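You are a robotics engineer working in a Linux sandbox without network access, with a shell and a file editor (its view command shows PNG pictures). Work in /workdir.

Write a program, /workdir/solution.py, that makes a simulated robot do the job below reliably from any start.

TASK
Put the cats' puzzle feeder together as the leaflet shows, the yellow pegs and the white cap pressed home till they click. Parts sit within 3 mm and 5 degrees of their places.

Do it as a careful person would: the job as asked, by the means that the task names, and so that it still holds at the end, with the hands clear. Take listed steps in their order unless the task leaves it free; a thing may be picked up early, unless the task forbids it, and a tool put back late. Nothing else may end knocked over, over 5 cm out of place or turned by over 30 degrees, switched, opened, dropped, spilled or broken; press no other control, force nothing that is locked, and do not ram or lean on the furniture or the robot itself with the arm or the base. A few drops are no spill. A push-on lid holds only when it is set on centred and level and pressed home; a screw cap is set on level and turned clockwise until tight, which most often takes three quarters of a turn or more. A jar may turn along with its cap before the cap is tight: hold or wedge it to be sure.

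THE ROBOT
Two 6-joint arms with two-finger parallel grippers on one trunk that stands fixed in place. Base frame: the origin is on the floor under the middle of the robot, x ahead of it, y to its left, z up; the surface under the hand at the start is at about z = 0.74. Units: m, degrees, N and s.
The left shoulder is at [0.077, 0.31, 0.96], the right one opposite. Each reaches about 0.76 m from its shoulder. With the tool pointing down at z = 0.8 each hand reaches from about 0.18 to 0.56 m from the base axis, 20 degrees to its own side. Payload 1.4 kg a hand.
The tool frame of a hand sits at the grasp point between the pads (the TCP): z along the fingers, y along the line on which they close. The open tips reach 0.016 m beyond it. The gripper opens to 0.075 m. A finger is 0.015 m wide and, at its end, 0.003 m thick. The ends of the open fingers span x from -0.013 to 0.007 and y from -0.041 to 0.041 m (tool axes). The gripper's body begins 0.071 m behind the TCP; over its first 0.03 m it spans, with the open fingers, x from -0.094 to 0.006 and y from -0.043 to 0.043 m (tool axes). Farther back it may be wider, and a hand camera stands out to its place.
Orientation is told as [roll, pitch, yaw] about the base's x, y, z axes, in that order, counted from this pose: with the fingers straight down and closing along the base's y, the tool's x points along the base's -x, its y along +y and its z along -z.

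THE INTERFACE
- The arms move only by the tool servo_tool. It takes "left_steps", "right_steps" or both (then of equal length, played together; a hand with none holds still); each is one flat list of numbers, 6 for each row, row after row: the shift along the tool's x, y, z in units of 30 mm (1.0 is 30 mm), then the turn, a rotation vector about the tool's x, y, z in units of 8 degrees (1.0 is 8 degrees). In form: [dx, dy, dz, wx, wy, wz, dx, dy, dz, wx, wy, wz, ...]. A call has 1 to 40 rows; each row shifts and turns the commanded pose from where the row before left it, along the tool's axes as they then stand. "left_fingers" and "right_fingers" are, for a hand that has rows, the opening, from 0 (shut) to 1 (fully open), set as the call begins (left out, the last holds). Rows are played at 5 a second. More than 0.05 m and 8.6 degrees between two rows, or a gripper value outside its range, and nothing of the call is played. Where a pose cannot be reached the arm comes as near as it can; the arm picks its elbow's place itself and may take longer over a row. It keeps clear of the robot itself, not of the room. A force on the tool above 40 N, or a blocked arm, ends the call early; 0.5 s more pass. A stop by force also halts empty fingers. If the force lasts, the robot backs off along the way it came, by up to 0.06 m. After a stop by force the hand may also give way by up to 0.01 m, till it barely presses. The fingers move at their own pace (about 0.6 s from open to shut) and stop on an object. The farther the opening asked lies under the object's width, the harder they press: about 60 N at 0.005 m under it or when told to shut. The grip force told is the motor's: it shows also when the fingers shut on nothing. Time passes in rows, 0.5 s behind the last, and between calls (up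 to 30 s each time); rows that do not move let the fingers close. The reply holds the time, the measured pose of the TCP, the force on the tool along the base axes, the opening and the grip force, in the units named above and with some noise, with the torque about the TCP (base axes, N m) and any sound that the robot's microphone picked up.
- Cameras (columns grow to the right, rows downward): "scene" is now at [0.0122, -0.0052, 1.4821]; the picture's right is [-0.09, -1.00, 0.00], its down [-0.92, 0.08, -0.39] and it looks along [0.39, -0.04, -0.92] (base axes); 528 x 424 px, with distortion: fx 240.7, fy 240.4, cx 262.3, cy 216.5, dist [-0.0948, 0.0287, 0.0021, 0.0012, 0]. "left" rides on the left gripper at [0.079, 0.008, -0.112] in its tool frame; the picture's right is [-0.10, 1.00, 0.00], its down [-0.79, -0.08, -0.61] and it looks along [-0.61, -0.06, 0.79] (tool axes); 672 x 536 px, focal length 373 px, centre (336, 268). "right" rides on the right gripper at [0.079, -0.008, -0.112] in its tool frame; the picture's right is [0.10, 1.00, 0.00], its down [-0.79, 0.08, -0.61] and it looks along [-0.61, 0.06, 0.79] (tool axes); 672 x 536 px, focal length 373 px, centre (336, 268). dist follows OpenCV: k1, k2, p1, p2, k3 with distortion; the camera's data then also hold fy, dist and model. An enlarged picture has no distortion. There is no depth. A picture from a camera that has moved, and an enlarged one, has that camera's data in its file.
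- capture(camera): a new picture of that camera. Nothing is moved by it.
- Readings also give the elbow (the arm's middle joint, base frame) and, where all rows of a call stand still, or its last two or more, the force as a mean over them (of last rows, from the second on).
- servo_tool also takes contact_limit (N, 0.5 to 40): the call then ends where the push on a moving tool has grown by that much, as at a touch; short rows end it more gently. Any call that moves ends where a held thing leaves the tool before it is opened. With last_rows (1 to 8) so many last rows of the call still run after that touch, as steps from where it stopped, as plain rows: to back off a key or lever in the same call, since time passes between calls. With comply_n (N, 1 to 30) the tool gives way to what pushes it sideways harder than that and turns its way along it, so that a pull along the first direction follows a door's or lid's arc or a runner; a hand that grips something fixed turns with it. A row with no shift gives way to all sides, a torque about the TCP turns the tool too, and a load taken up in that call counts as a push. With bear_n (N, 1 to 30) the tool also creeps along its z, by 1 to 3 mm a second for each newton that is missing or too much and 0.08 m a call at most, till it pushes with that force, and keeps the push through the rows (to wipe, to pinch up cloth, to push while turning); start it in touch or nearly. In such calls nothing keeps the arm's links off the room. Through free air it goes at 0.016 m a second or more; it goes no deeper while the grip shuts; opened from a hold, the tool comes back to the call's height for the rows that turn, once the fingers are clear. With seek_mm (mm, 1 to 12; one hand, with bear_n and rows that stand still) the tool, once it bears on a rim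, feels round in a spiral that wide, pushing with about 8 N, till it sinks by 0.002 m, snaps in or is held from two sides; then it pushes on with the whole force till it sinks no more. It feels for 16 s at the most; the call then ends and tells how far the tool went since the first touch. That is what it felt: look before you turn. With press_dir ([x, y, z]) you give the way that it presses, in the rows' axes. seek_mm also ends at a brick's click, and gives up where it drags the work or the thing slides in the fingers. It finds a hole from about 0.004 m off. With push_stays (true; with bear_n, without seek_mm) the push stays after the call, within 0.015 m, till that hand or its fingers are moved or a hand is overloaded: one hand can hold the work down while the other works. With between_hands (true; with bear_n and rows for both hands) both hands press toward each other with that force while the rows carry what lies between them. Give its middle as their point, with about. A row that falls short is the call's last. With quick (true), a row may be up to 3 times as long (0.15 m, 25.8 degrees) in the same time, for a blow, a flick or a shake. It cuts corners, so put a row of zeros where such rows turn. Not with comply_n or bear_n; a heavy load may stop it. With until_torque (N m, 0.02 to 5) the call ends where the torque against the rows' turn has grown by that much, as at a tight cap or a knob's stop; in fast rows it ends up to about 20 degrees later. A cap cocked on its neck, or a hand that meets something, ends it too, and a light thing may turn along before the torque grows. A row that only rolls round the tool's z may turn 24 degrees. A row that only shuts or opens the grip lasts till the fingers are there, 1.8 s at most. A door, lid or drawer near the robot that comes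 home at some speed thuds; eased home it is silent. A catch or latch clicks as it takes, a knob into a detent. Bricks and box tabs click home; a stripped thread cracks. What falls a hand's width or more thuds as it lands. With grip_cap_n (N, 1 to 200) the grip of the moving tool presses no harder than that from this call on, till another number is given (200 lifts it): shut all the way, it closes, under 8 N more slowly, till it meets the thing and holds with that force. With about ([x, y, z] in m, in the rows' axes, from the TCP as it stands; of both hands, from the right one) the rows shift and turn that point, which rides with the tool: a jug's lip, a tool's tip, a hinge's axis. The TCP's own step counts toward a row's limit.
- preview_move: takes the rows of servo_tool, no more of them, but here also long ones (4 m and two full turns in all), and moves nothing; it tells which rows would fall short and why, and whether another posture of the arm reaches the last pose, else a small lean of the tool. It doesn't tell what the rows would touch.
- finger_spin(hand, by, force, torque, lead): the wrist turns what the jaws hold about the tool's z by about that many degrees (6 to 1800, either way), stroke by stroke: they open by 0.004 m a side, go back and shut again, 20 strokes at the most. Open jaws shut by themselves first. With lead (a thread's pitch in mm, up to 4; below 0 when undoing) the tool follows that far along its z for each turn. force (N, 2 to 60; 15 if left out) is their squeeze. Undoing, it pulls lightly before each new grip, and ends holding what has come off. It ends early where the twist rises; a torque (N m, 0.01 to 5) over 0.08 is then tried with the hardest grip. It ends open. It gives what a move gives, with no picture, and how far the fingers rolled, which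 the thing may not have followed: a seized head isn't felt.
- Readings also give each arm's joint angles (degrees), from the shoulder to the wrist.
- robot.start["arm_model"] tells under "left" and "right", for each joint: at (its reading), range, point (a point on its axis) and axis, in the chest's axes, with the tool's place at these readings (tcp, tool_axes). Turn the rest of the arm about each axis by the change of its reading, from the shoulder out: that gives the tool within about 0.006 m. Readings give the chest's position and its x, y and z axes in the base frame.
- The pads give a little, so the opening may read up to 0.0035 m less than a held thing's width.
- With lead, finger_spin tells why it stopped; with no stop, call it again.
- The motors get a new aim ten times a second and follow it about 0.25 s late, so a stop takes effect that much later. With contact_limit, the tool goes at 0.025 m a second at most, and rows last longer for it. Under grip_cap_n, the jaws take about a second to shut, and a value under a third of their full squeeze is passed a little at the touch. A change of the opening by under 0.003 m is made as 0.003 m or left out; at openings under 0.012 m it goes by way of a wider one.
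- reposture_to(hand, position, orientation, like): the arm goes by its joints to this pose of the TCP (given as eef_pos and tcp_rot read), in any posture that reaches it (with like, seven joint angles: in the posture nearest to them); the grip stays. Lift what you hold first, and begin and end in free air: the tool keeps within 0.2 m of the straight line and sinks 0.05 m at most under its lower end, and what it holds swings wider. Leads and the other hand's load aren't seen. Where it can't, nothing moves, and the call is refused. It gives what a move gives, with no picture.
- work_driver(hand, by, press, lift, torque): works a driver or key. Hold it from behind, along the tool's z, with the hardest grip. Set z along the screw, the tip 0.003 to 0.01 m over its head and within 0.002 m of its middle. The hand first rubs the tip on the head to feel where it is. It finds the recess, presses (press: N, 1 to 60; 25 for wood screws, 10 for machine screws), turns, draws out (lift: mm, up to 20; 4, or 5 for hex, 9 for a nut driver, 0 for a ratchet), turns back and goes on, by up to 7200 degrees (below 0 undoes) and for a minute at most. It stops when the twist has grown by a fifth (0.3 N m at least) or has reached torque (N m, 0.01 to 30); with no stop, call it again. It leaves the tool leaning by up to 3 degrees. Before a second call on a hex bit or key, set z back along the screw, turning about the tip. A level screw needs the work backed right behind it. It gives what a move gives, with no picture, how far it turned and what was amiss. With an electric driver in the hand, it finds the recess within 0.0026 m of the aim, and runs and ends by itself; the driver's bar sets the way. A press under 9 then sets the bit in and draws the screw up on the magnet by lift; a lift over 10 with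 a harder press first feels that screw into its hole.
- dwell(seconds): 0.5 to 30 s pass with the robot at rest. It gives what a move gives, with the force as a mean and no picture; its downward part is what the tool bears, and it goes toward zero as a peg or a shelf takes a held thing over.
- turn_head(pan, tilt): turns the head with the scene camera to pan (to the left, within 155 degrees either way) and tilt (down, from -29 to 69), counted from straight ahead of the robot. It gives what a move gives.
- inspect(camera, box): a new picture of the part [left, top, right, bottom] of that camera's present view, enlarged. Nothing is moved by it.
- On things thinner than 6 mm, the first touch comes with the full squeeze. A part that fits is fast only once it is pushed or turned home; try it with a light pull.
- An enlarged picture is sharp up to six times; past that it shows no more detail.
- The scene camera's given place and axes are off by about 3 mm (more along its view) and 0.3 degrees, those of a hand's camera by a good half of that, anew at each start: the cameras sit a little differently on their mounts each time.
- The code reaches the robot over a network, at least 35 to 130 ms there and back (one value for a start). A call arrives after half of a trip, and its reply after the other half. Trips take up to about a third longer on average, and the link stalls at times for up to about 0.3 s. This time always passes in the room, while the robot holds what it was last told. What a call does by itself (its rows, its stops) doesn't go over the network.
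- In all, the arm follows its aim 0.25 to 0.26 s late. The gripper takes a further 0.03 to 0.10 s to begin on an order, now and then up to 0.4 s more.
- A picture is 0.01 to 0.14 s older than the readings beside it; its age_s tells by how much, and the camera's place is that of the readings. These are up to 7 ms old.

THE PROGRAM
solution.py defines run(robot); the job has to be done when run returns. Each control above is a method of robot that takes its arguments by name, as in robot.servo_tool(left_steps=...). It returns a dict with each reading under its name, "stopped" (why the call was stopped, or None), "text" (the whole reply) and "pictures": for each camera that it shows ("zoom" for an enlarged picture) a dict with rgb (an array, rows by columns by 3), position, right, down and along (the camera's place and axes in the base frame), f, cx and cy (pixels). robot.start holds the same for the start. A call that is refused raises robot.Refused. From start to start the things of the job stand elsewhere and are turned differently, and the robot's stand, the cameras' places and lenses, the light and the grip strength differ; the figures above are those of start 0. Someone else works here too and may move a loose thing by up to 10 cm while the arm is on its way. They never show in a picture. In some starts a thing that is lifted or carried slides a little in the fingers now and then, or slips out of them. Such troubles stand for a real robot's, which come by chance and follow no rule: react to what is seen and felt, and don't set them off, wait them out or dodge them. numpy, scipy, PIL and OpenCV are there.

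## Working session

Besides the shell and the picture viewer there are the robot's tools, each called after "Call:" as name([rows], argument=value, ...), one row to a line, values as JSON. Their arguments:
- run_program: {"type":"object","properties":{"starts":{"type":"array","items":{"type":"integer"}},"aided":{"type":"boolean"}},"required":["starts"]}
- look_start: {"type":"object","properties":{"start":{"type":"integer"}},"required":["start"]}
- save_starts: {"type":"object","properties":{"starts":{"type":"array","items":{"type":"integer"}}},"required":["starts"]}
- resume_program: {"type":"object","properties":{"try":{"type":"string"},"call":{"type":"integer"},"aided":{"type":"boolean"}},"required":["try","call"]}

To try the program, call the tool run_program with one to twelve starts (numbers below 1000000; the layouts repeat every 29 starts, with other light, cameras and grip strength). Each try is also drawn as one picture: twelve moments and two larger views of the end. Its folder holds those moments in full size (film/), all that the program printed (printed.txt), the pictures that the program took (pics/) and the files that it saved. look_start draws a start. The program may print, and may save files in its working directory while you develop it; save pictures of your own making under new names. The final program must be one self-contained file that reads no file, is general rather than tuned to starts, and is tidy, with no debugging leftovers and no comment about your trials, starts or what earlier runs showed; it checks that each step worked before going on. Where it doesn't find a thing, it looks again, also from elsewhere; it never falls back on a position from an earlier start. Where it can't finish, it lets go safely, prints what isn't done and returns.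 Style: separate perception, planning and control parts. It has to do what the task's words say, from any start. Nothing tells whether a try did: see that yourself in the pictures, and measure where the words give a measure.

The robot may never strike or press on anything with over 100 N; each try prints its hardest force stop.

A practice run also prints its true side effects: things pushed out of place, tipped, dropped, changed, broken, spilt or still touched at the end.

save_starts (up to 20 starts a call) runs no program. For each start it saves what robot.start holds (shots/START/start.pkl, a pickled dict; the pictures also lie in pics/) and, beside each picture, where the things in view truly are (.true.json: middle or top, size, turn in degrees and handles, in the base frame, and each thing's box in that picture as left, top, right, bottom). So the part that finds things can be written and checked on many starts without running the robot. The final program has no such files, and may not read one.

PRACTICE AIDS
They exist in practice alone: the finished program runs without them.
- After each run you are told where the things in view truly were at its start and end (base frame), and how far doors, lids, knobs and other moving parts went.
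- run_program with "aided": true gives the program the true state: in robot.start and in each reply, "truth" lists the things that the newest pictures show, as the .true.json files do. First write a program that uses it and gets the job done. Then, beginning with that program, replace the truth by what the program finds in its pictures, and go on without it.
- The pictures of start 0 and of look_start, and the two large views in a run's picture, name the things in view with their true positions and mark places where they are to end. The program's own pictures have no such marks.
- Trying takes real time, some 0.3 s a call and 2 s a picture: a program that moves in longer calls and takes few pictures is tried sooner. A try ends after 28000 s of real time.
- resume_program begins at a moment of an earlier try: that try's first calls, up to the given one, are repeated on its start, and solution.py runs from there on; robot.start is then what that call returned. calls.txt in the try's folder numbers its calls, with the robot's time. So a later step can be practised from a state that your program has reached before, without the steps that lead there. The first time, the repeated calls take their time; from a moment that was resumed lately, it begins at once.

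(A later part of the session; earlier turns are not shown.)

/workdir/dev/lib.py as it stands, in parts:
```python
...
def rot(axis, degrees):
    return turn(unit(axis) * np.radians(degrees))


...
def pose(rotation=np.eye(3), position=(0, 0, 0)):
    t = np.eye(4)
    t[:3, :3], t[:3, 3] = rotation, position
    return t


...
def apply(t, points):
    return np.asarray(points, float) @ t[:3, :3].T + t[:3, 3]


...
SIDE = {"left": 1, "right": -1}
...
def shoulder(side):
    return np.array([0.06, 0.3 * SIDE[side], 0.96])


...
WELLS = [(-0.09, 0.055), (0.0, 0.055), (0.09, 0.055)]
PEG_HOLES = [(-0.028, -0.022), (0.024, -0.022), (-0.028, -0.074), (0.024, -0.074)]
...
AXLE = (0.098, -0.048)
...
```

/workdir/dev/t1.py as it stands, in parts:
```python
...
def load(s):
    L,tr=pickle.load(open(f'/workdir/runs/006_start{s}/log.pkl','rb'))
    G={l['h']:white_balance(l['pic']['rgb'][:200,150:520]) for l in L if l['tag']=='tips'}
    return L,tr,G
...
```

```bash
cd /workdir && cat src/e_finding.py dev/t2.py dev/build.py dev/e3.py dev/g3.py
```

```text
# ======================================================================================================================
# Perception: finding the board, the trays and the parts
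# ======================================================================================================================

WORK_LOW, WORK_HIGH = np.array([0.14, -0.68]), np.array([0.80, 0.68])  # the part of the table that is searched
CELL = 0.004  # the grain of the plan view


def plan_view(view, z):
    """The picture redrawn from straight above for things at the level z; rows run along x, columns along y."""
    x, y = np.meshgrid(*(np.arange(low, high, CELL) for low, high in zip(WORK_LOW, WORK_HIGH)), indexing="ij")
    pixels = view.project(np.stack([x, y, np.full_like(x, z)], -1))
    return view.colours(pixels) * view.inside(pixels)[..., None]


def plan_cells(points):
    return (np.asarray(points)[..., 1::-1] - WORK_LOW[::-1]) / CELL


def find_rectangle(evidence, half):
    """The level pose on the table at which a rectangle of that half size best covers the evidence, and its score."""
    size = int(np.linalg.norm(half) / CELL) + 5
    x, y = np.meshgrid(*[np.arange(-size, size + 1) * CELL] * 2, indexing="ij")
    best = (-np.inf, None)
    for yaw in range(0, 180, 3):
        c, s = np.cos(np.radians(yaw)), np.sin(np.radians(yaw))
        beyond = np.maximum(np.abs(c * x + s * y) - half[0], np.abs(c * y - s * x) - half[1])
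        kernel = np.float32(ramp(beyond, CELL / 2, -CELL / 2) * 2 - (beyond < 3 * CELL))
        fit = cv2.filter2D(np.float32(evidence), -1, kernel / (4 * half[0] * half[1] / CELL ** 2),
                           borderType=cv2.BORDER_CONSTANT)
        cell = np.unravel_index(np.argmax(fit), fit.shape)
        if fit[cell] > best[0]:
            best = (fit[cell], pose(rot(Z, yaw), (*(WORK_LOW + np.array(cell) * CELL), TABLE)))
    return best[1], best[0]


def rectangle_rim(view, frame, half, z, spacing=0.006):
    """Points on a level rectangle of a frame, with the outward normals in the picture."""
    points, outward = [], []
    for axis, sign in itertools.product((0, 1), (1, -1)):
        along = np.arange(-half[1 - axis] + spacing, half[1 - axis] - spacing / 2, spacing)
        side = np.full((len(along), 3), z)
        side[:, axis], side[:, 1 - axis] = sign * half[axis], along
        points.append(side)
        outward.append(np.tile(sign * frame[:3, axis], (len(along), 1)))
    points, outward = apply(frame, np.vstack(points)), np.vstack(outward)
    return points, curve_normals(view, points, np.cross(frame[:3, 2], outward), outward)


def board_openings():
    return ([(middle, WELL_RADIUS) for middle in WELLS] + [(middle, PEG_HOLE_RADIUS) for middle in PEG_HOLES]
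            + [(middle, TUNNEL_HOLE_RADIUS) for middle in TUNNEL_HOLES])


def board_circles(view, board):
    circles = [circle(view, board, (*middle, BOARD_TOP), radius, 2.5) for middle, radius in board_openings()]
    return np.vstack([c[0] for c in circles]), np.vstack([c[1] for c in circles])


def board_edges(view, board, reach, hidden):
    """The board's holes, wells and rim, measured in a picture."""
    middle = view.on_level(view.centre, TABLE)
    nearest = apply(board, np.clip(apply(inverse(board), middle), (*-BOARD_HALF, 0), (*BOARD_HALF, 0)))
    reach = reach * view.f / max(np.linalg.norm(nearest - view.eye), 0.15)
    rim = find_edges(view, *rectangle_rim(view, board, BOARD_HALF, BOARD_TOP), reach, hidden, board_rim_strength)
    rim.weights *= 0.5
    return [find_edges(view, *board_circles(view, board), reach, hidden, hollow_strength), rim]


def board_wood(rgb):
    hue, saturation, value = hue_saturation(rgb)
    return ramp(np.abs(hue - 39), 9, 6) * ramp(saturation, 0.38, 0.48) * ramp(value, 0.1, 0.2)


def fit_board(view, guess, seated, shift=0.01, level=True):
    """Fits the board, with these parts seated on it, near a guess. Returns its pose and the share of edges found."""
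    spread = spread_of((shift, shift, 1e-5), (1e-3, 1e-3, 5)) if level else spread_of((shift, shift, 0.004), (.35, .35, 5))
    reaches = [r for r in (0.012, 0.008, 0.005, 0.003) if r <= 1.2 * shift] + [0.002, 0.0015]

    def measure(board, reach):
        return board_edges(view, board, reach, view.cover([apply(board, p) for p in seated + [AXLE_PIECE]], 3))
    board, _, edges = refine(guess, measure, spread, reaches)
    return board, float(np.mean([np.divide(*np.add(agreement([e], 0.001), (0, 1))) for e in edges]))


def find_board(view, seated):
    """The board's pose, or None."""
    guess, cover = find_rectangle(board_wood(plan_view(view, TABLE + BOARD_TOP)), BOARD_HALF)
    if cover < 0.35:
        return None
    board, share = max((fit_board(view, guess @ pose(rot(Z, yaw)), seated) for yaw in (0, 180)), key=lambda f: f[1])
    return board if share > 0.5 else None


def find_trays(view):
    """The trays as lists of convex pieces."""
    hue, saturation, value = hue_saturation(plan_view(view, TABLE + 0.006))
    table = np.median(value[value > 0.02])
    dark = (value < 0.62 * table) & (value > 0.02) & ((saturation < 0.12) | ((np.abs(hue - 215) < 40) & (saturation < 0.4)))
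    hue, saturation, _ = hue_saturation(plan_view(view, TABLE + 0.02))
    rack = ramp(np.abs(hue - 29), 6, 4) * ramp(saturation, 0.38, 0.46) * ramp(saturation, 0.72, 0.64)
    evidence = np.float32(dark) + cv2.morphologyEx(np.float32(dark), cv2.MORPH_CLOSE, np.ones((19, 19))) * ~dark * 0.7
    evidence[:int((0.25 - WORK_LOW[0]) / CELL)] = 0
    trays = []
    for _ in range(2):
        frame, cover = find_rectangle(evidence, (0.125, 0.0825))
        if cover < 0.45:
            break
        rim = cv2.convexHull(np.int32(plan_cells(apply(frame, block((-135, -95, 0), (135, 95, 0))))))
        cv2.fillConvexPoly(evidence, rim, 0)
        probes = np.array([(x, 0.052, 0) for x in np.linspace(-0.1, 0.1, 15)]
                          + [(0.08, y, 0) for y in np.linspace(-0.065, -0.005, 6)])
        turned = [frame @ pose(rot(Z, yaw)) for yaw in (0, 180)]
        wood = [map_coordinates(rack, plan_cells(apply(f, probes)).T[::-1], order=1).mean() for f in turned]
        model = SPINNER_TRAY if max(wood) > 0.25 else CUP_TRAY
        frame = fit_tray(view, turned[int(np.argmax(wood))], model)
        trays.append([apply(frame, piece) for piece in model])
    return trays


def fit_tray(view, guess, model):
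    half = model[0].max(0)
    hidden = np.zeros(view.size[::-1], bool)

    def measure(frame, reach):
        points, normals = silhouette(view, [apply(frame, model[0])], 6)
        return [find_edges(view, points, normals, reach * view.scale(frame[:3, 3]), hidden, hollow_strength)]
    return refine(guess, measure, spread_of((0.01, 0.01, 1e-5), (1e-3, 1e-3, 5)), (0.01, 0.006, 0.003, 0.002))[0]


def resting_turns(kind):
    """The orientations in which a part may be lying about."""
    def spun(tilts, step, end=360):
        return [rot(Z, yaw) @ tilt for tilt in tilts for yaw in range(0, end, step)]
    upright, flipped = [np.eye(3)], [rot(X, 180)]
    if kind is PEG:
        return upright + flipped + spun([rot(X, 90)], 12)
    if kind is SPINNER:
        return spun(upright + flipped, 10, 90)
    if kind is TUNNEL:
        return spun([rot(X, 23), rot(X, 90), rot(Y, 90)], 15) + spun(upright + flipped, 15, 180)
    if kind is LID:
        return upright + spun([rot(X, 17), rot(X, 135)], 30)
    return upright + flipped + spun([rot(X, 90)], 15)


def match(view, kind, poses, evidence, reach):
    """Slides each pose across the picture to where the part best covers the evidence (1 for, -1 against, 0 hidden).

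    Returns (gain, pose) pairs, best first; the gain is in pixels.
    """
    middle = np.mean([p[:3, 3] for p in poses], 0)
    scale = view.scale(middle)
    shrink = min(1.0, 28 / (kind.radius * scale))
    spread = max(np.linalg.norm(p[:3, 3] - middle) for p in poses)
    half, slide = int(((kind.radius + spread) * 1.35 * scale) * shrink) + 3, int(reach * scale * shrink) + 1
    centre = view.project(middle)
    size = 2 * (half + slide) + 1
    to_patch = np.c_[np.eye(2) * shrink, half + slide - centre * shrink]
    patch = cv2.warpAffine(np.float32(evidence), to_patch, (size, size), flags=cv2.INTER_LINEAR)
    results = []
    for candidate in poses:
        shape = np.zeros((2 * half + 1, 2 * half + 1), np.uint8)
        for piece in kind.pieces:
            corners = (view.project(apply(candidate, piece)) - centre) * shrink + half
            cv2.fillConvexPoly(shape, cv2.convexHull(np.int32(corners * 16)), 1, shift=4)
        margin = cv2.dilate(shape, np.ones((5, 5), np.uint8)) - shape
        fit = (cv2.matchTemplate(patch, np.float32(shape), cv2.TM_CCORR)
               - 0.5 * cv2.matchTemplate(np.maximum(patch, 0), np.float32(margin), cv2.TM_CCORR))
        _, gain, _, cell = cv2.minMaxLoc(fit)
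        offset = view.camera[:3, :2] @ ((np.array(cell) - slide) / shrink / scale)
        results.append((gain / shrink ** 2, shifted(candidate, offset)))
    return sorted(results, key=lambda r: -r[0])


def coverage(view, part, like, hidden):
    """The share of a part's unhidden pixels that have its colour, and their number."""
    mask = view.cover(part.pieces()) & ~hidden
    return (float(like[mask].mean()) if mask.any() else 0.0), int(mask.sum())


def crop(view, point, radius):
    """The part of a view round a point."""
    middle, half = view.project(point), radius * view.scale(point)
    low = np.clip(np.floor(middle - half), 0, view.size - 8).astype(int)
    high = np.clip(np.ceil(middle + half), low + 8, view.size).astype(int)
    part = object.__new__(View)
    part.rgb, part.camera, part.f = view.rgb[low[1]:high[1], low[0]:high[0]], view.camera, view.f
    part.centre, part.size = view.centre - low, high - low
    return part, (slice(low[1], high[1]), slice(low[0], high[0]))


def height_of(points, supports):
    """The height of the table, or of the support on it, under each point."""
    heights = np.full(len(points), TABLE)
    for piece in supports:
        corner = piece[0]
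        sides = np.array([piece[4] - corner, piece[2] - corner])[:, :2]
        shares = (points[:, :2] - corner[:2]) @ sides.T / np.sum(sides ** 2, 1)
        heights = np.where(np.all((shares > 0) & (shares < 1), 1), np.maximum(heights, piece[:, 2].max()), heights)
    return heights


def surface_points(pieces, spacing):
    """Points all over the faces of convex pieces, about that far apart."""
    points = []
    for piece in pieces:
        for a, b, c in piece[ConvexHull(piece).simplices]:
            count = int(max(np.linalg.norm(b - a), np.linalg.norm(c - a), np.linalg.norm(c - b)) / spacing * 1.5) + 1
            i, j = np.tril_indices(count + 1)
            points.append(a + np.outer(count - i, b - a) / count + np.outer(j, c - a) / count)
    points = np.vstack(points)
    return points[np.unique(np.rint(points / spacing), axis=0, return_index=True)[1]]


def rest(view, part, supports):
    """Slides a part along the line of sight till it stands on what is under it."""
    points = apply(part.pose, SKIN[part.kind])
    sight = unit(part.position - view.eye)
    steps = np.arange(-0.04, 0.04, 0.0005)
    if part.kind in (PEG, TUNNEL) and part.tilt < 8 and height_of(part.position[None], supports)[0] > TABLE + 0.01:
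        points = points[SKIN[part.kind][:, 2] > -0.0172]  # its pins stand in holes
    depths = np.array([np.sort(height_of(points + step * sight, supports) - (points + step * sight)[:, 2])[-3]
                       for step in steps])
    sunk = np.flatnonzero(depths > 0.0015)
    step = steps[sunk[0]] - 0.0015 if len(sunk) else 0.0
    return shifted(part.pose, step * sight)


def fit_loose(view, kind, guess, like, hidden, supports):
    """Fits a part that lies about in the overview."""
    current = guess
    for reaches in ((0.005, 0.004, 0.003), (0.002, 0.0015, 0.001)):
        sight = unit(current[:3, 3] - view.eye)
        spread = spread_of(0.005, 8)
        spread[:3, :3] -= np.outer(sight, sight) * (0.005 ** 2 - 0.001 ** 2)
        current, _, edges = refine(current, lambda p, reach: part_edges(view, Part(kind, p), reach, hidden), spread, reaches)
        if reaches[0] > 0.003:
            current = rest(view, Part(kind, current), supports)
    found, looked = agreement(edges, 0.001)
    share, _ = coverage(view, Part(kind, current), like, hidden)
    return Part(kind, current, 0.6 * found / (looked + 4) + 0.4 * share)


def find_parts(view, kind, ignored, supports):
    """All parts of a kind that the overview shows outside the ignored pixels."""
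    like = likeness(kind, view.rgb) * ~ignored
    others = ignored.copy()
    for other in KINDS:
        if other is not kind and other is not CAP:
            others |= cv2.erode(np.uint8(likeness(other, view.rgb) > 0.6), np.ones((3, 3))) > 0
    parts = []
    for _ in range(12):
        count, labels, stats, middles = cv2.connectedComponentsWithStats(
            cv2.morphologyEx(np.uint8(like > 0.5), cv2.MORPH_OPEN, np.ones((3, 3))))
        if count < 2:
            break
        blob = 1 + np.argmax(stats[1:, cv2.CC_STAT_AREA])
        spot = view.on_level(middles[blob], TABLE + 0.015)
        area = stats[blob, cv2.CC_STAT_AREA] / view.scale(spot) ** 2
        if area < 0.25 * LEAST_AREA[kind]:
            break
        reach = max(0.012, stats[blob, 2:4].max() / view.scale(spot) / 2 - 0.3 * kind.radius)
        near, window = crop(view, spot, 1.4 * kind.radius + reach + 0.01)
        hidden = others[window]
        poses = [pose(turned, spot) for turned in resting_turns(kind)]
        ranked = match(near, kind, poses, (2 * like[window] - 1) * ~hidden, reach)
        part = max((fit_loose(near, kind, guess, like[window], hidden, supports) for guess in varied(kind, ranked)),
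                   key=lambda p: p.score - 0.0004 * p.tilt * (kind is not PEG))
        covered = near.cover(part.pieces(), 2)
        if part.score > 0.5 and like[window][covered].sum() / near.scale(spot) ** 2 > 0.4 * LEAST_AREA[kind]:
            parts.append(part)
            like[window][covered] = 0
            others[window] |= near.cover(part.pieces())
        else:
            like[labels == blob] = 0
    return parts


def turn_apart(kind, a, b):
    """The angle between two orientations of a part, its symmetry allowed for."""
    if not kind.period:
        return angle_between(a[:3, 2], b[:3, 2])
    return min(gap(a, b @ pose(rot(Z, yaw)))[1] for yaw in range(0, 360, kind.period))


def varied(kind, ranked, count=6):
    """The best matches that differ from each other."""
    chosen = []
    for gain, candidate in ranked:
        if gain < ranked[0][0] - 0.25 * abs(ranked[0][0]) or len(chosen) == count:
            break
        if all(turn_apart(kind, candidate, c) > 16 or gap(candidate, c)[0] > 0.01 for c in chosen):
            chosen.append(candidate)
    return chosen


SKIN = {kind: surface_points(kind.pieces, 0.003) for kind in KINDS}
LEAST_AREA = {CUP: 16e-4, LID: 12e-4, TUNNEL: 12e-4, PEG: 5e-4, SPINNER: 12e-4, CAP: 2e-4}  # as seen, in square metres


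from t1 import *
def mosaic(L,f=1100):
    T=[l['pic'] for l in L if l['tag']=='tile']
    lo=np.min([[-p['cx']/p['f'],-p['cy']/p['f']] for p in T],0); hi=np.max([[(p['rgb'].shape[1]-p['cx'])/p['f'],(p['rgb'].shape[0]-p['cy'])/p['f']] for p in T],0)
    W,H=((hi-lo)*f).astype(int); M=np.zeros((H,W,3),'u1')
    for p in T:
        s=f/p['f']; A=np.array([[s,0,-p['cx']*s-lo[0]*f],[0,s,-p['cy']*s-lo[1]*f]])
        cv2.warpAffine(p['rgb'],A,(W,H),M,cv2.INTER_LINEAR,cv2.BORDER_TRANSPARENT)
    return View(M,camera_pose(T[0]),f,-lo*f,white_balance(M[int(H*.7):int(H*.9),W//4:3*W//4]))
def overlay(v,groups):
    im=np.uint8(np.clip(v.rgb*255,0,255))
    for pcs in groups:
        for p in v.project(silhouette(v,pcs,3)[0]): cv2.circle(im,tuple(int(round(x)) for x in p),1,(255,0,0),-1)
    return im
if __name__=='__main__':
  ims=[]
  for s in (1,2,3,4,7,10,13):
    L,tr,G=load(s); v=mosaic(L); t=time.time()
    B=find_board(v,[]); Bf,sh=fit_board(v,B,[],0.004,False)
    T=[t for t in tr if t['name']=='puzzle board'][0]
    v.camera=pose(turn_onto(Bf[:3,2],Z),np.r_[Bf[:2,3],TABLE])@pose(position=-Bf[:3,3])@v.camera
    B=find_board(v,[]); off=B[:2,3]-T['centre'][:2]
    print(s,'board',np.round(off*1000,1),round(wrap(heading(B[:3,0])-T['yaw']),1),round(sh,2),'dz',round((Bf[2,3]-TABLE)*1000,1),np.round(np.degrees(Bf[:2,2]),2))
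    trays=find_trays(v); sup=[p for t in trays for p in t]+[apply(B,BOARD_PIECE)]
    yy,xx=np.mgrid[:v.size[1],:v.size[0]]; W=v.on_level(np.stack([xx,yy],-1),TABLE)
    ign=(W[...,0]>.78)|((W[...,0]>.74)&(abs(W[...,1])<.3))|(abs(W[...,1])>.66)
    groups=[[p] for p in sup]
    for k in KINDS[:5]:
        for p in find_parts(v,k,ign,sup):
            t0=min([t for t in tr if NAMES.get(t['name']) is k],key=lambda t:np.linalg.norm(p.position-t['centre']))
            e=(p.position-t0['centre']-np.r_[off,0])*1000
            if np.abs(e).max()>3 or abs(p.tilt-t0['tilt'])>5 or p.score<.8: print('   ',k.name,np.round(e,1),round(p.tilt),t0['tilt'],round(p.score,2))
            groups.append(p.pieces())
    print('   n',len(groups)-len(sup),'t',round(time.time()-t,1))
    ims.append(overlay(v,groups)[60:620,350:1750])
  montage([ims[0],ims[4],ims[5]],1)
import sys,glob
final='--final' in sys.argv
extra=[a for a in sys.argv[1:] if not a.startswith('--')]
files=sorted(glob.glob('/workdir/src/*.py'))
txt=''.join(open(f).read() for f in files)
if final: txt=''.join(l for l in txt.splitlines(True) if not l.rstrip().endswith('#dbg')).rstrip()+'\n'
open('/workdir/dev/lib.py','w').write(txt)
if '--lib' not in sys.argv:
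    open('/workdir/solution.py','w').write(txt+''.join('\n'+open(f).read() for f in extra))
LOG=[]
def read_pose(r,h):
    a=r[h+'_tcp_rot']; return pose(rot(Z,a[2])@rot(Y,a[1])@rot(X,a[0])@DOWN,r[h+'_eef_pos'])
class A0:
    def __init__(s,robot,h): s.robot=robot; s.h=h; s.r=robot.start
    @property
    def T(s): return read_pose(s.r,s.h)
    def play(s,P,fingers=None):
        rows=[]
        for a,b in zip(P[:-1],P[1:]):
            D=inverse(a)@b; rows+=[float(v) for v in np.r_[D[:3,3]/.03,np.degrees(rotvec_of(D[:3,:3]))/8]]
        for i in range(0,len(rows),240):
            k={s.h+'_steps':rows[i:i+240]}
            if fingers is not None: k[s.h+'_fingers']=fingers
            s.r=s.robot.servo_tool(**k)
    def swing(s,q1):
        q0=solve_arm(s.T,s.h)[0]; n=1
        while True:
            P=[forward(q0+(q1-q0)*k/n,s.h) for k in range(n+1)]
            g=np.array([gap(a,b) for a,b in zip(P[:-1],P[1:])]).max(0)
            if g[0]<.04 and g[1]<8: break
            n+=1
        s.play(P)
def snap(robot,a,tag,cam=None,box=None):
    cam=cam or a.h
    r=robot.inspect(camera=cam,box=box) if box else robot.capture(camera=cam)
    p=r['pictures']['zoom' if box else cam]
    LOG.append(dict(tag=tag,h=a.h,r={k:v for k,v in a.r.items() if k not in('pictures','truth')},pic=p)); return p
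def run(robot):
    A={h:A0(robot,h) for h in SIDE}
    park={h:np.array([70*SIDE[h],0,95,75,0,0.]) for h in SIDE}
    for h in SIDE: A[h].swing(park[h])
    robot.turn_head(pan=0,tilt=57)
    r=robot.capture(camera='scene'); sc=r['pictures']['scene']; tr=r['truth']
    LOG.append(dict(tag='wide',pic=sc))
    C=pose(np.stack([sc['right'],sc['down'],sc['along']],1),sc['position'])
    Q=apply(inverse(C),box_corners((.22,-.62,.74),(.78,.62,.80))); 
    u=cv2.projectPoints(Q,np.zeros(3),np.zeros(3),np.array([[sc['f'],0,sc['cx']],[0,sc['fy'],sc['cy']],[0,0,1]]),np.array(sc['dist']))[0][:,0]
    lo=np.maximum(u.min(0),0); hi=np.minimum(u.max(0),[528,424])
    xs=np.linspace(lo[0],hi[0],5); ys=np.linspace(lo[1],hi[1],3)
    for i in range(4):
        for j in range(2):
            snap(robot,A['left'],'tile','scene',[int(max(xs[i]-2,0)),int(max(ys[j]-2,0)),int(min(xs[i+1]+2,528)),int(min(ys[j+1]+2,424))])
    B=[t for t in tr if t['name']=='puzzle board'][0]
    for h in SIDE:
        a=A[h]
        todo=[(B,0),(B,70),(B,-70)]+[(t,0) for t in tr if 'board' not in t['name'] and (t['centre'][1]>0)==(h=='left')]+[(t,s) for t in tr if t['name']=='paw tunnel' and h=='right' for s in (80,-80)]
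        a.swing(solve_arm(pose(rot(Z,20*SIDE[h])@rot(Y,-5)@DOWN,[.22,.27*SIDE[h],.93]),h)[0]); snap(robot,a,'tips')
        for t,spin in todo:
            c=np.array(t['centre']); head=heading(c-shoulder(h))
            for tilt in range(0,55,5):
                R=rot(Z,head)@rot(Y,-tilt)@rot(Z,spin)@DOWN
                T=pose(R,c-R@[.02,0,.09 if t is B else .055]+[0,0,.025])
                q,m=solve_arm([T,shifted(T,[0,0,.04])],h)
                if m.min()>2: break
            else: continue
            a.swing(q[1]); a.swing(q[0]); snap(robot,a,t['name']); LOG[-1]['t']=t; a.swing(q[1])
        a.swing(park[h])
    pickle.dump((LOG,tr),open('log.pkl','wb'))
from kin import *
out=pickle.load(open('err.pkl','rb'))
def frames(q,h):
    R=rz(q[0]); o=np.array([0.06,0.3*SIDE[h],0.96]); p1=o+R@[0.02,0,0]
    p2=p1+R@ry(q[1])@[0,0,UP]; p3=p2+R@ry(q[1]+q[2]-BEND)@[0,0,FORE]
    R3=R@ry(q[1]+q[2]+q[3]-180); p4=p3+R3@[0,0,-L5]; R4=R3@rx(q[4])
    return [o,p1,p2,p3,p4,p4],[np.array([0,0,1.]),R[:,1],R[:,1],R[:,1],R3[:,0],R4[:,2]]
def design(q,h,T,use):
    P,A=frames(q,h); t=T[:3,3]
    J=np.array([np.r_[np.cross(a,t-p),a] for p,a in zip(P,A)]).T
    cols=[];sg=[]
    if 'q' in use: cols.append(J); sg+=[.04]*6
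    if 't' in use:
        B=np.zeros((6,6)); B[:3,:3]=T[:3,:3]; B[3:,3:]=T[:3,:3]; cols.append(B); sg+=[.003]*3+[.02]*3
    if 'b' in use: cols.append(np.eye(6)); sg+=[.004]*3+[.02]*3
    if 'g' in use:
        ms=[(1.4,(P[1]+P[2])/2,1),(1.0,(P[2]+P[3])/2,2),(.45,P[3],3),(.4,P[4],4),(.6,t+T[:3,:3]@[-.04,0,-.11],5)]
        tau=np.array([sum(np.cross(c-P[j],[0,0,-9.8*m])@A[j] for m,c,k in ms if k>=j) for j in range(6)])
        cols.append(J[:,1:5]*tau[1:5]); sg+=[.003,.003,.01,.01]
        if 's' in use: cols.append(J[:,3:6]*np.tanh(tau[3:6]/.05)); sg+=[.01]*3
    return np.hstack(cols),np.array(sg)
for use in ('q','t','b','tb','qt','qtb','qtbg','qtbgs'):
  print(use)
  for k,D in out.items():
    D=[d for d in D if d[3]>90]
    X=[design(d[0],k[1],d[1],use) for d in D]; sg=X[0][1]
    Y=[np.r_[d[2][:3,3]-d[1][:3,3],rvec(d[2][:3,:3]@d[1][:3,:3].T)] for d in D]
    W=np.diag([1/.0005]*3+[1/.003]*3); E=[]
    for o in list(range(len(D)))+[-1]:
        A=np.vstack([W@X[i][0] for i in range(len(D)) if i!=o]); b=np.concatenate([W@Y[i] for i in range(len(D)) if i!=o])
        x=np.linalg.solve(A.T@A+np.diag(1/sg**2),A.T@b)
        if o>=0: E.append(Y[o]-X[o][0]@x)
    E=np.sqrt(np.mean(np.square(E),0))
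    print('  ',k,np.round(E[:3]*1000,1),np.round(np.degrees(E[3:]),2), np.round(np.degrees(x),1) if use in('q',) else '')
```

```bash
cd /workdir && cat dev/t1.py dev/vis.py && python3 dev/build.py --lib && cat > dev/r1.py <<'E'
from lib import *
import json,glob
for s in range(15):
    f=glob.glob(f'/workdir/shots/{s}/pics/*scene*.true.json')[0]; tr=json.load(open(f))
    if isinstance(tr,dict): tr=tr.get('things',tr)
    B=[t for t in tr if 'board' in t['name']][0]; T=pose(rot(Z,B['yaw']),B['centre'])
    d=lambda p,h: np.linalg.norm((p-shoulder(h))[:2])
    def row(L): return ' '.join('%d/%d'%(d(apply(T,(*m,0)),'left')*100,d(apply(T,(*m,0)),'right')*100) for m in L)
    print(s,np.round(B['centre'][:2],2),round(B['yaw']),'W',row(WELLS),'T',row([(-.1,-.048)]),'P',row(PEG_HOLES),'A',row([AXLE]))
    print('     ',' '.join('%s%d'%(t['name'].split()[-1][:3] if not t['name'][-1].isdigit() else t['name'].split()[-2][:3],100*min(d(np.array(t['centre']),h) for h in SIDE)) for t in tr if t is not B))
print(tr[:3])
E
cd dev && python3 r1.py
```

```text
from lib import *; from vis import *
NAMES={'treat cup':CUP,'cup lid':LID,'paw tunnel':TUNNEL,'puzzle peg':PEG,'paddle spinner':SPINNER,'axle cap':CAP}
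def read_pose(r,h):
    a=r[h+'_tcp_rot']; return pose(rot(Z,a[2])@rot(Y,a[1])@rot(X,a[0])@DOWN,r[h+'_eef_pos'])
def load(s):
    L,tr=pickle.load(open(f'/workdir/runs/006_start{s}/log.pkl','rb'))
    G={l['h']:white_balance(l['pic']['rgb'][:200,150:520]) for l in L if l['tag']=='tips'}
    return L,tr,G
def draw(view,edges,c,w,sc=2):
    u=view.project(c); o=u-w
    im=cv2.resize(cv2.getRectSubPix(np.uint8(np.clip(view.rgb*255,0,255)),(2*w+1,2*w+1),(float(u[0]),float(u[1]))),None,fx=sc,fy=sc,interpolation=cv2.INTER_CUBIC)
    for e in edges:
        for p,n,d,wt in zip(view.project(e.points),e.normals,e.offsets,e.weights):
            q=((p-o+.5)*sc-.5); cv2.circle(im,(int(round(q[0])),int(round(q[1]))),1,(255,255,255) if wt>.5 and abs(d)<1 else (255,0,0),-1)
    return im
def starts(kind):
    if kind is PEG: return [np.eye(3)]+[rot(Z,a)@rot(Y,90) for a in range(0,360,20)]
    if kind is SPINNER: return [rot(Z,a) for a in range(0,90,15)]
    if kind is TUNNEL: return [rot(Z,a)@rot(X,t) for a in range(0,360,20) for t in (15,90)]
    return [np.eye(3)]
if __name__=='__main__':
  out=[]; ims=[]
  for s in (1,2,3,4,7,10,13):
    L,tr,G=load(s)
    for l in L:
        if l['tag'] not in NAMES: continue
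        kind=NAMES[l['tag']]; v=View.of(l['pic'],camera_pose(l['pic']),G[l['h']]); c=np.array(l['t']['centre'])
        hid=v.cover([apply(read_pose(l['r'],l['h']),p) for p in hand_pieces(OPEN)],8)
        best=None
        for R in starts(kind):
            P,cov,E=refine(pose(R,c),lambda P,r:part_edges(v,Part(kind,P),r,hid),spread_of(.008,12),(.012,.012,.008,.005,.003,.002,.001))
            a,n=agreement(E)
            if best is None or a/(n+20)>best[0]: best=(a/(n+20),P,E,a/max(n,1))
        out.append((s,l['h'],kind.name,l['pic'],G[l['h']],best[1],hid,best[3]))
        if s in(4,10): ims.append(cv2.resize(draw(v,best[2],best[1][:3,3],int(kind.radius*v.scale(c)*1.15)),(260,260),interpolation=cv2.INTER_AREA))
  for k in KINDS: print(k.name,np.round([o[-1] for o in out if o[2]==k.name],2))
  pickle.dump(out,open('fits.pkl','wb')); montage(ims[:24],6)
import numpy as np,cv2
def montage(ims,cols,name='m',scale=1.0,labels=None):
    ims=[cv2.resize(i,None,fx=scale,fy=scale,interpolation=cv2.INTER_AREA if scale<1 else cv2.INTER_CUBIC) for i in ims]
    H=max(i.shape[0] for i in ims); W=max(i.shape[1] for i in ims)
    rows=(len(ims)+cols-1)//cols
    M=np.zeros((rows*H,cols*W,3),np.uint8)
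    for k,i in enumerate(ims):
        if i.ndim==2: i=np.dstack([i]*3)
        y,x=(k//cols)*H,(k%cols)*W
        M[y:y+i.shape[0],x:x+i.shape[1]]=i
        cv2.putText(M,str(labels[k] if labels else k),(x+3,y+16),0,0.5,(255,0,0),2)
    cv2.imwrite(f'/workdir/v/{name}.png',M[...,::-1])
0 [ 0.49 -0.05] -135 W 62/59 60/51 60/43 T 52/58 P 53/52 52/46 48/51 47/46 A 50/39
      cup41 lid22 cup39 lid47 cup51 lid49 tun56 spi44 peg29 peg60 peg50 peg60 cap32 boa47 boa47
1 [0.45 0.04] -47 W 40/57 48/56 57/57 T 36/47 P 43/49 49/49 43/43 48/44 A 56/48
      cup21 lid34 cup46 lid47 lid56 tun52 spi46 peg31 peg59 peg45 peg55 cap31 boa47 boa48
2 [0.55 0.04] 73 W 53/48 50/56 49/63 T 63/55 P 58/58 57/62 63/62 62/66 A 59/70
      cup27 lid37 cup47 lid53 cup44 lid61 tun53 spi45 peg31 peg42 peg45 peg43 cap29 boa47 boa47
3 [0.43 0.  ] -66 W 43/56 50/53 58/52 T 36/47 P 44/46 49/45 42/41 47/40 A 55/41
      cup39 lid28 cup47 lid44 cup55 lid55 tun56 spi43 peg33 peg44 peg50 peg51 cap23 boa47 boa47
4 [0.51 0.08] -52 W 45/65 52/64 60/64 T 38/55 P 46/56 51/56 44/51 49/51 A 57/54
      cup19 lid35 cup47 lid50 lid59 tun52 spi45 peg29 peg62 peg38 peg60 cap24 boa47 boa47
5 [0.54 0.02] -99 W 58/67 60/61 64/56 T 47/61 P 52/57 54/54 47/54 49/50 A 55/47
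      cup26 lid28 cup51 cup55 lid60 tun59 spi45 peg33 peg53 peg48 peg33 cap23 boa47 boa47
6 [0.52 0.11] 165 W 59/62 50/56 41/52 T 59/71 P 52/64 46/62 51/69 46/66 A 39/61
      cup21 lid32 cup42 lid45 cup49 lid53 tun55 spi46 peg37 peg46 peg46 peg59 cap37 boa42 boa47
7 [ 0.44 -0.06] 98 W 56/37 49/40 42/45 T 63/47 P 56/46 52/48 59/51 55/53 A 48/54
      cup41 lid26 cup40 lid53 cup55 lid46 tun57 spi48 peg29 peg44 peg62 peg58 cap35 boa48 boa47
8 [ 0.45 -0.03] -64 W 45/54 53/52 61/52 T 39/45 P 47/45 52/44 45/40 50/39 A 58/42
      cup39 lid27 cup44 lid48 cup55 lid57 tun55 spi46 peg38 peg57 peg51 peg52 cap38 boa47 boa47
9 [ 0.44 -0.05] 99 W 55/36 47/40 40/45 T 62/46 P 54/46 50/48 58/51 54/52 A 47/54
      cup37 lid39 cup48 lid44 cup54 lid53 tun64 spi49 peg33 peg63 peg50 peg60 cap39 boa47 boa45
10 [ 0.48 -0.13] 161 W 70/49 63/41 55/34 T 67/56 P 61/48 57/45 60/52 55/48 A 49/42
      cup43 lid30 cup53 lid48 cup61 lid51 tun69 spi53 peg36 peg64 peg59 peg66 cap39 boa53 boa52
11 [ 0.6  -0.14] -70 W 65/61 72/61 80/62 T 58/51 P 66/53 70/54 63/48 68/49 A 76/52
      cup44 lid40 cup53 lid52 cup61 lid61 tun67 spi53 peg36 peg46 peg52 peg46 cap45 boa53 boa52
12 [ 0.44 -0.09] -172 W 63/50 58/41 54/33 T 57/54 P 53/46 50/42 50/49 46/44 A 44/36
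      cup40 lid27 cup52 lid43 cup55 lid50 spi42 peg38 peg50 peg62 peg52 cap31 boa47 boa47
13 [0.43 0.07] -19 W 34/54 43/57 52/61 T 35/44 P 41/49 46/51 43/44 48/47 A 54/53
      cup33 lid21 cup48 lid50 cup55 lid56 tun56 spi46 peg38 peg61 peg53 peg39 cap37 boa47 boa47
14 [0.5  0.04] -24 W 41/57 50/60 59/64 T 42/47 P 48/52 53/54 49/47 54/50 A 61/56
      cup21 lid37 cup55 lid41 lid49 tun55 spi45 peg35 peg46 peg36 peg55 cap30 boa47 boa47
[{'name': 'puzzle board', 'centre': [0.499, 0.04, 0.773], 'size': [0.3, 0.2, 0.066], 'yaw': -24.0, 'tilt': 0, 'foot_top_z': [0.74, 0.806], 'box': [212, 152, 303, 242]}, {'name': 'treat cup', 'centre': [0.267, 0.262, 0.758], 'size': [0.046, 0.046, 0.036], 'yaw': 126.0, 'tilt': 0, 'foot_top_z': [0.74, 0.776], 'box': [175, 242, 193, 260]}, {'name': 'cup lid', 'centre': [0.387, 0.492, 0.754], 'size': [0.048, 0.048, 0.029], 'yaw': 3.0, 'tilt': 0, 'foot_top_z': [0.74, 0.769], 'box': [121, 209, 135, 221]}]
```

View /workdir/start0/pics/000_scene.png

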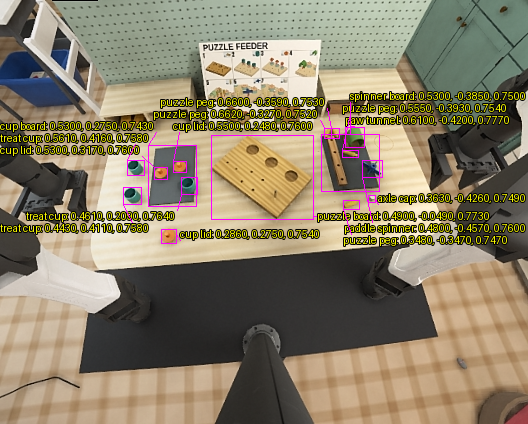

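```bash
cd /workdir && cat dev/g2.py | sed -n 1,200p | cut -c1-220 | head -90; cat runs/006_start1/calls.txt | head -12 | cut -c1-300; python3 - <<'E'
import pickle
L,tr=pickle.load(open('/workdir/runs/006_start1/log.pkl','rb'))
l=[l for l in L if l['tag']=='tips'][0]
print(l['r']); print({k:v for k,v in l['pic'].items() if k!='rgb'})
E
```

```text
from kin import *; from vis import *; from g1 import campose
from scipy.ndimage import map_coordinates
ZB=0.022
HOLES=[(-.028,-.022,.005),(.024,-.022,.005),(-.028,-.074,.005),(.024,-.074,.005),(-.1215,-.048,.0042),(-.0785,-.048,.0042)]
WELLS=[(-.09,.055,.0237),(0,.055,.0237),(.09,.055,.0237)]
def model():
    P=[];Nn=[];K=[]
    for i,(x,y,r) in enumerate(HOLES+WELLS):
        n=16 if r<.01 else 36
        a=np.arange(n)*2*np.pi/n; d=np.c_[np.cos(a),np.sin(a),0*a]
        P.append([x,y,ZB]+r*d); Nn.append(np.c_[-d[:,1],d[:,0],0*a]); K+=[i]*n
    c=np.array([[-.15,-.1],[-.15,.1],[.15,.1],[.15,-.1],[-.15,-.1]])
    for i,(a,b) in enumerate(zip(c[:-1],c[1:])):
        n=int(np.linalg.norm(b-a)/.008); t=(np.arange(n)+.5)/n
        P.append(np.c_[a+t[:,None]*(b-a),np.full(n,ZB)]); Nn.append(np.tile(np.r_[-(b-a)/np.linalg.norm(b-a),0],(n,1))); K+=[9+i]*n
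    return np.vstack(P),np.vstack(Nn),np.array(K)
P0,T0,K0=model()
def prj(p,M,P):
    Q=P@M[:3,:3].T+M[:3,3]
    return np.c_[p['cx']+p['f']*Q[:,0]/Q[:,2],p['cy']+p['f']*Q[:,1]/Q[:,2]],Q
def twist(x): return pose(cv2.Rodrigues(np.asarray(x[3:],float))[0],x[:3])
def chans(p):
    f=cv2.GaussianBlur(p['rgb'].astype('f4'),(0,0),0.8)+4
    return np.log(f.sum(2)), np.log(f[...,0]/f[...,2])
def fit(p,M,mask=None,wide=True):
    Lm,S=chans(p); H,W=Lm.shape
    if mask is None: mask=np.ones((H,W),bool)
    def geom(M):
        u,Q=prj(p,M,P0); u2,_=prj(p,M,P0+T0*1e-4); t=u2-u; t/=np.linalg.norm(t,axis=1)[:,None]
        return u,Q,np.c_[-t[:,1],t[:,0]]
    if wide:
        Ls=cv2.GaussianBlur(Lm,(0,0),2); Ss=cv2.GaussianBlur(S,(0,0),2)
        G=[[np.pad(g*mask,400) for g in np.gradient(a)] for a in (Ls,Ss)]
        best=(-1e9,None); sh=np.arange(-60,61,2)
        for roll in range(-8,9,2):
          for sc in (-.008,0,.008):
            M2=twist([0,0,sc,0,0,np.radians(roll)])@M
            u,Q,n=geom(M2); ok=(Q[:,2]>.03)&(u[:,0]>-60)&(u[:,0]<W+60)&(u[:,1]>-60)&(u[:,1]<H+60)
            acc=0
            for (x,y),nn,k in zip(u[ok].astype(int)+400,n[ok],K0[ok]):
                gy,gx=G[int(k>=9)]
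                acc=acc+np.clip((gx[y-60:y+61:2,x-60:x+61:2]*nn[0]+gy[y-60:y+61:2,x-60:x+61:2]*nn[1])*(-1 if k>=9 else 1),-.05,.05)
            j=np.unravel_index(np.argmax(acc),acc.shape)
            if acc[j]>best[0]: best=(acc[j],twist([0,0,0,-sh[j[0]]/p['f'],sh[j[1]]/p['f'],0])@M2)
        M=best[1]
    for rng in (10,8,6,4,3,2,2):
        u,Q,n=geom(M); s=np.arange(-rng,rng+.01,.25)
        xy=u[:,None]+s[None,:,None]*n[:,None]
        a=map_coordinates(Lm,[xy[...,1],xy[...,0]],order=1); b=map_coordinates(S,[xy[...,1],xy[...,0]],order=1)
        ok=map_coordinates(mask.astype('f4'),[xy[...,1],xy[...,0]],order=0).min(1)>0; ok&=Q[:,2]>.03
        facing=(np.cross(T0,[0,0,1])@M[:3,:3].T*Q).sum(1)<0
        prof=np.where((K0>=9)[:,None],np.where(facing[:,None],-a,-b),a)
        g=np.gradient(prof,axis=1)*4; g=cv2.GaussianBlur(g,(5,1),1.2)
        j=g.argmax(1); d=s[j]; gm=g.max(1); ok&=(gm>.02)&(j>0)&(j<len(s)-1)
        x,y,z=Q.T; f=p['f']
        Jq=f*np.c_[n[:,0]/z,n[:,1]/z,-(n[:,0]*x+n[:,1]*y)/z**2]
        J=np.c_[Jq,np.cross(Q,Jq)]
        dx=np.zeros(6)
        for it in range(4):
            r=d-J@dx; w=ok/(1+(r/(rng/4))**2)
            Hh=J.T@(w[:,None]*J)+np.diag([1e3]*3+[1e2]*3); dx=np.linalg.solve(Hh,J.T@(w*d))
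        M=twist(dx)@M
    return M,dict(u=u,ok=ok,r=r,cov=np.linalg.inv(Hh)*.5,J=J)
def gripmask(L,h):
    m=np.median([l['pic']['rgb'].max(2) for l in L if l['tag']=='view' and l['h']==h],0)
    mx=np.percentile([l['pic']['rgb'].max(2) for l in L if l['tag']=='view' and l['h']==h],90,0)
    g=(mx<0.45*np.median(mx[:200])).astype('u1'); g[:190]=0
    return cv2.dilate(cv2.morphologyEx(g,cv2.MORPH_CLOSE,np.ones((15,15))),np.ones((9,9)))==0
if __name__=='__main__':
  out={}
  for s in (0,7):
    L,tr=pickle.load(open(f'../runs/004_start{s}/log.pkl','rb'))
    B=tr[0]; TB=pose(rz(B['yaw']),[*B['centre'][:2],0.74])
    M,i=fit(L[0]['pic'],inv(campose(L[0]['pic']))@TB); D=inv(TB)@campose(L[0]['pic'])@M
    print('scene',np.round(D[:3,3]*1000,1),np.round(np.degrees(rvec(D[:3,:3])),2),[round(float(np.median(i['r'][(K0==k)&i['ok']])),2) for k in range(13)])
    ims=[]
    for l in L:
        if l['tag']!='view': continue
        p=l['pic']; C=campose(p); M,i=fit(p,inv(C)@TB,gripmask(L,l['h']))
        Ct=TB@inv(M); T=read_pose(l['r'],l['h']); Tt=Ct@inv(C)@T
        inl=(i['ok']&(abs(i['r'])<1)).sum()
        print(s,l['h'][0],np.round(joints(l['r'],l['h'])).astype(int),np.round((Tt[:3,3]-T[:3,3])*1000,1),np.round(np.degrees(rvec(Tt[:3,:3]@T[:3,:3].T)),1),inl,i['ok'].sum(),np.round(np.degrees(np.sqrt(np.diag(i['cov'])
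        out.setdefault((s,l['h']),[]).append((joints(l['r'],l['h']),T,Tt,inl,i['ok'].sum()))
        im=p['rgb'].copy()
        for u,o in zip(i['u'],i['ok']): cv2.circle(im,tuple(int(v) for v in np.clip(u,-9,999)),2,(0,255,0) if o else (255,0,0),-1)
        ims.append(im)
    montage(ims,7,f'm{s}',0.35)
  pickle.dump(out,open('err.pkl','wb'))
1 3.0 s servo_tool
2 5.4 s servo_tool
3 6.6 s turn_head
4 6.7 s capture
5 6.8 s inspect
6 6.9 s inspect
7 7.0 s inspect
8 7.1 s inspect
9 7.2 s inspect
10 7.3 s inspect
11 7.5 s inspect
12 7.6 s inspect
{'stopped': None, 'text': "time: 10.2\nleft_eef_pos: [0.2191, 0.2687, 0.9323]\nleft_tcp_rot: [0.1, -5.0, 19.7]\nleft_force: [1.0, 2.5, -0.5]\nleft_moment: [-0.06, 0.01, -0.05]\nleft_grip_width: 0.0749\nleft_grip_force: 0.0\nleft_joint angles: [6.6, -19.4, 0.0, 130.8, 64.2, 92.3, 26.2]\nleft_elbow: [-0.0068, 0.3082, 1.209]\nright_eef_pos: [0.1514, -0.5521, 1.0166]\nright_tcp_rot: [-0.1, -9.5, -69.6]\nright_force: [0.8, -0.7, -0.2]\nright_moment: [-0.02, 0.01, -0.02]\nright_grip_width: 0.0749\nright_grip_force: 0.0\nright_joint angles: [-70.0, 0.5, 0.0, 94.8, 75.1, 90.1, -0.4]\nright_elbow: [0.0681, -0.3211, 1.2239]\nleft joints allow a turn about the tool's z of: [150.0, -90.0]\nchest position: [0.0, -0.0, 0.96]\nchest axes: [[1.0, 0.0, 0.0], [0.0, 1.0, 0.0], [0.0, 0.0, 1.0]]\nhead pan, tilt: [0.0, 57.0]", 'time': 10.2, 'left_eef_pos': [0.2191, 0.2687, 0.9323], 'left_tcp_rot': [0.1, -5.0, 19.7], 'left_force': [1.0, 2.5, -0.5], 'left_moment': [-0.06, 0.01, -0.05], 'left_grip_width': 0.0749, 'left_grip_force': 0.0, 'left_joint angles': [6.6, -19.4, 0.0, 130.8, 64.2, 92.3, 26.2], 'left_elbow': [-0.0068, 0.3082, 1.209], 'right_eef_pos': [0.1514, -0.5521, 1.0166], 'right_tcp_rot': [-0.1, -9.5, -69.6], 'right_force': [0.8, -0.7, -0.2], 'right_moment':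 [-0.02, 0.01, -0.02], 'right_grip_width': 0.0749, 'right_grip_force': 0.0, 'right_joint angles': [-70.0, 0.5, 0.0, 94.8, 75.1, 90.1, -0.4], 'right_elbow': [0.0681, -0.3211, 1.2239], "left joints allow a turn about the tool's z of": [150.0, -90.0], 'chest position': [0.0, -0.0, 0.96], 'chest axes': [[1.0, 0.0, 0.0], [0.0, 1.0, 0.0], [0.0, 0.0, 1.0]], 'head pan, tilt': [0.0, 57.0]}
{'position': array([0.1332, 0.2472, 1.0382]), 'right': array([-0.2436,  0.9698,  0.0084]), 'down': array([0.7146, 0.1736, 0.6776]), 'along': array([ 0.6557,  0.1711, -0.7353]), 'f': 372.6, 'cx': 336.0, 'cy': 268.0, 'age_s': 0.037}
```

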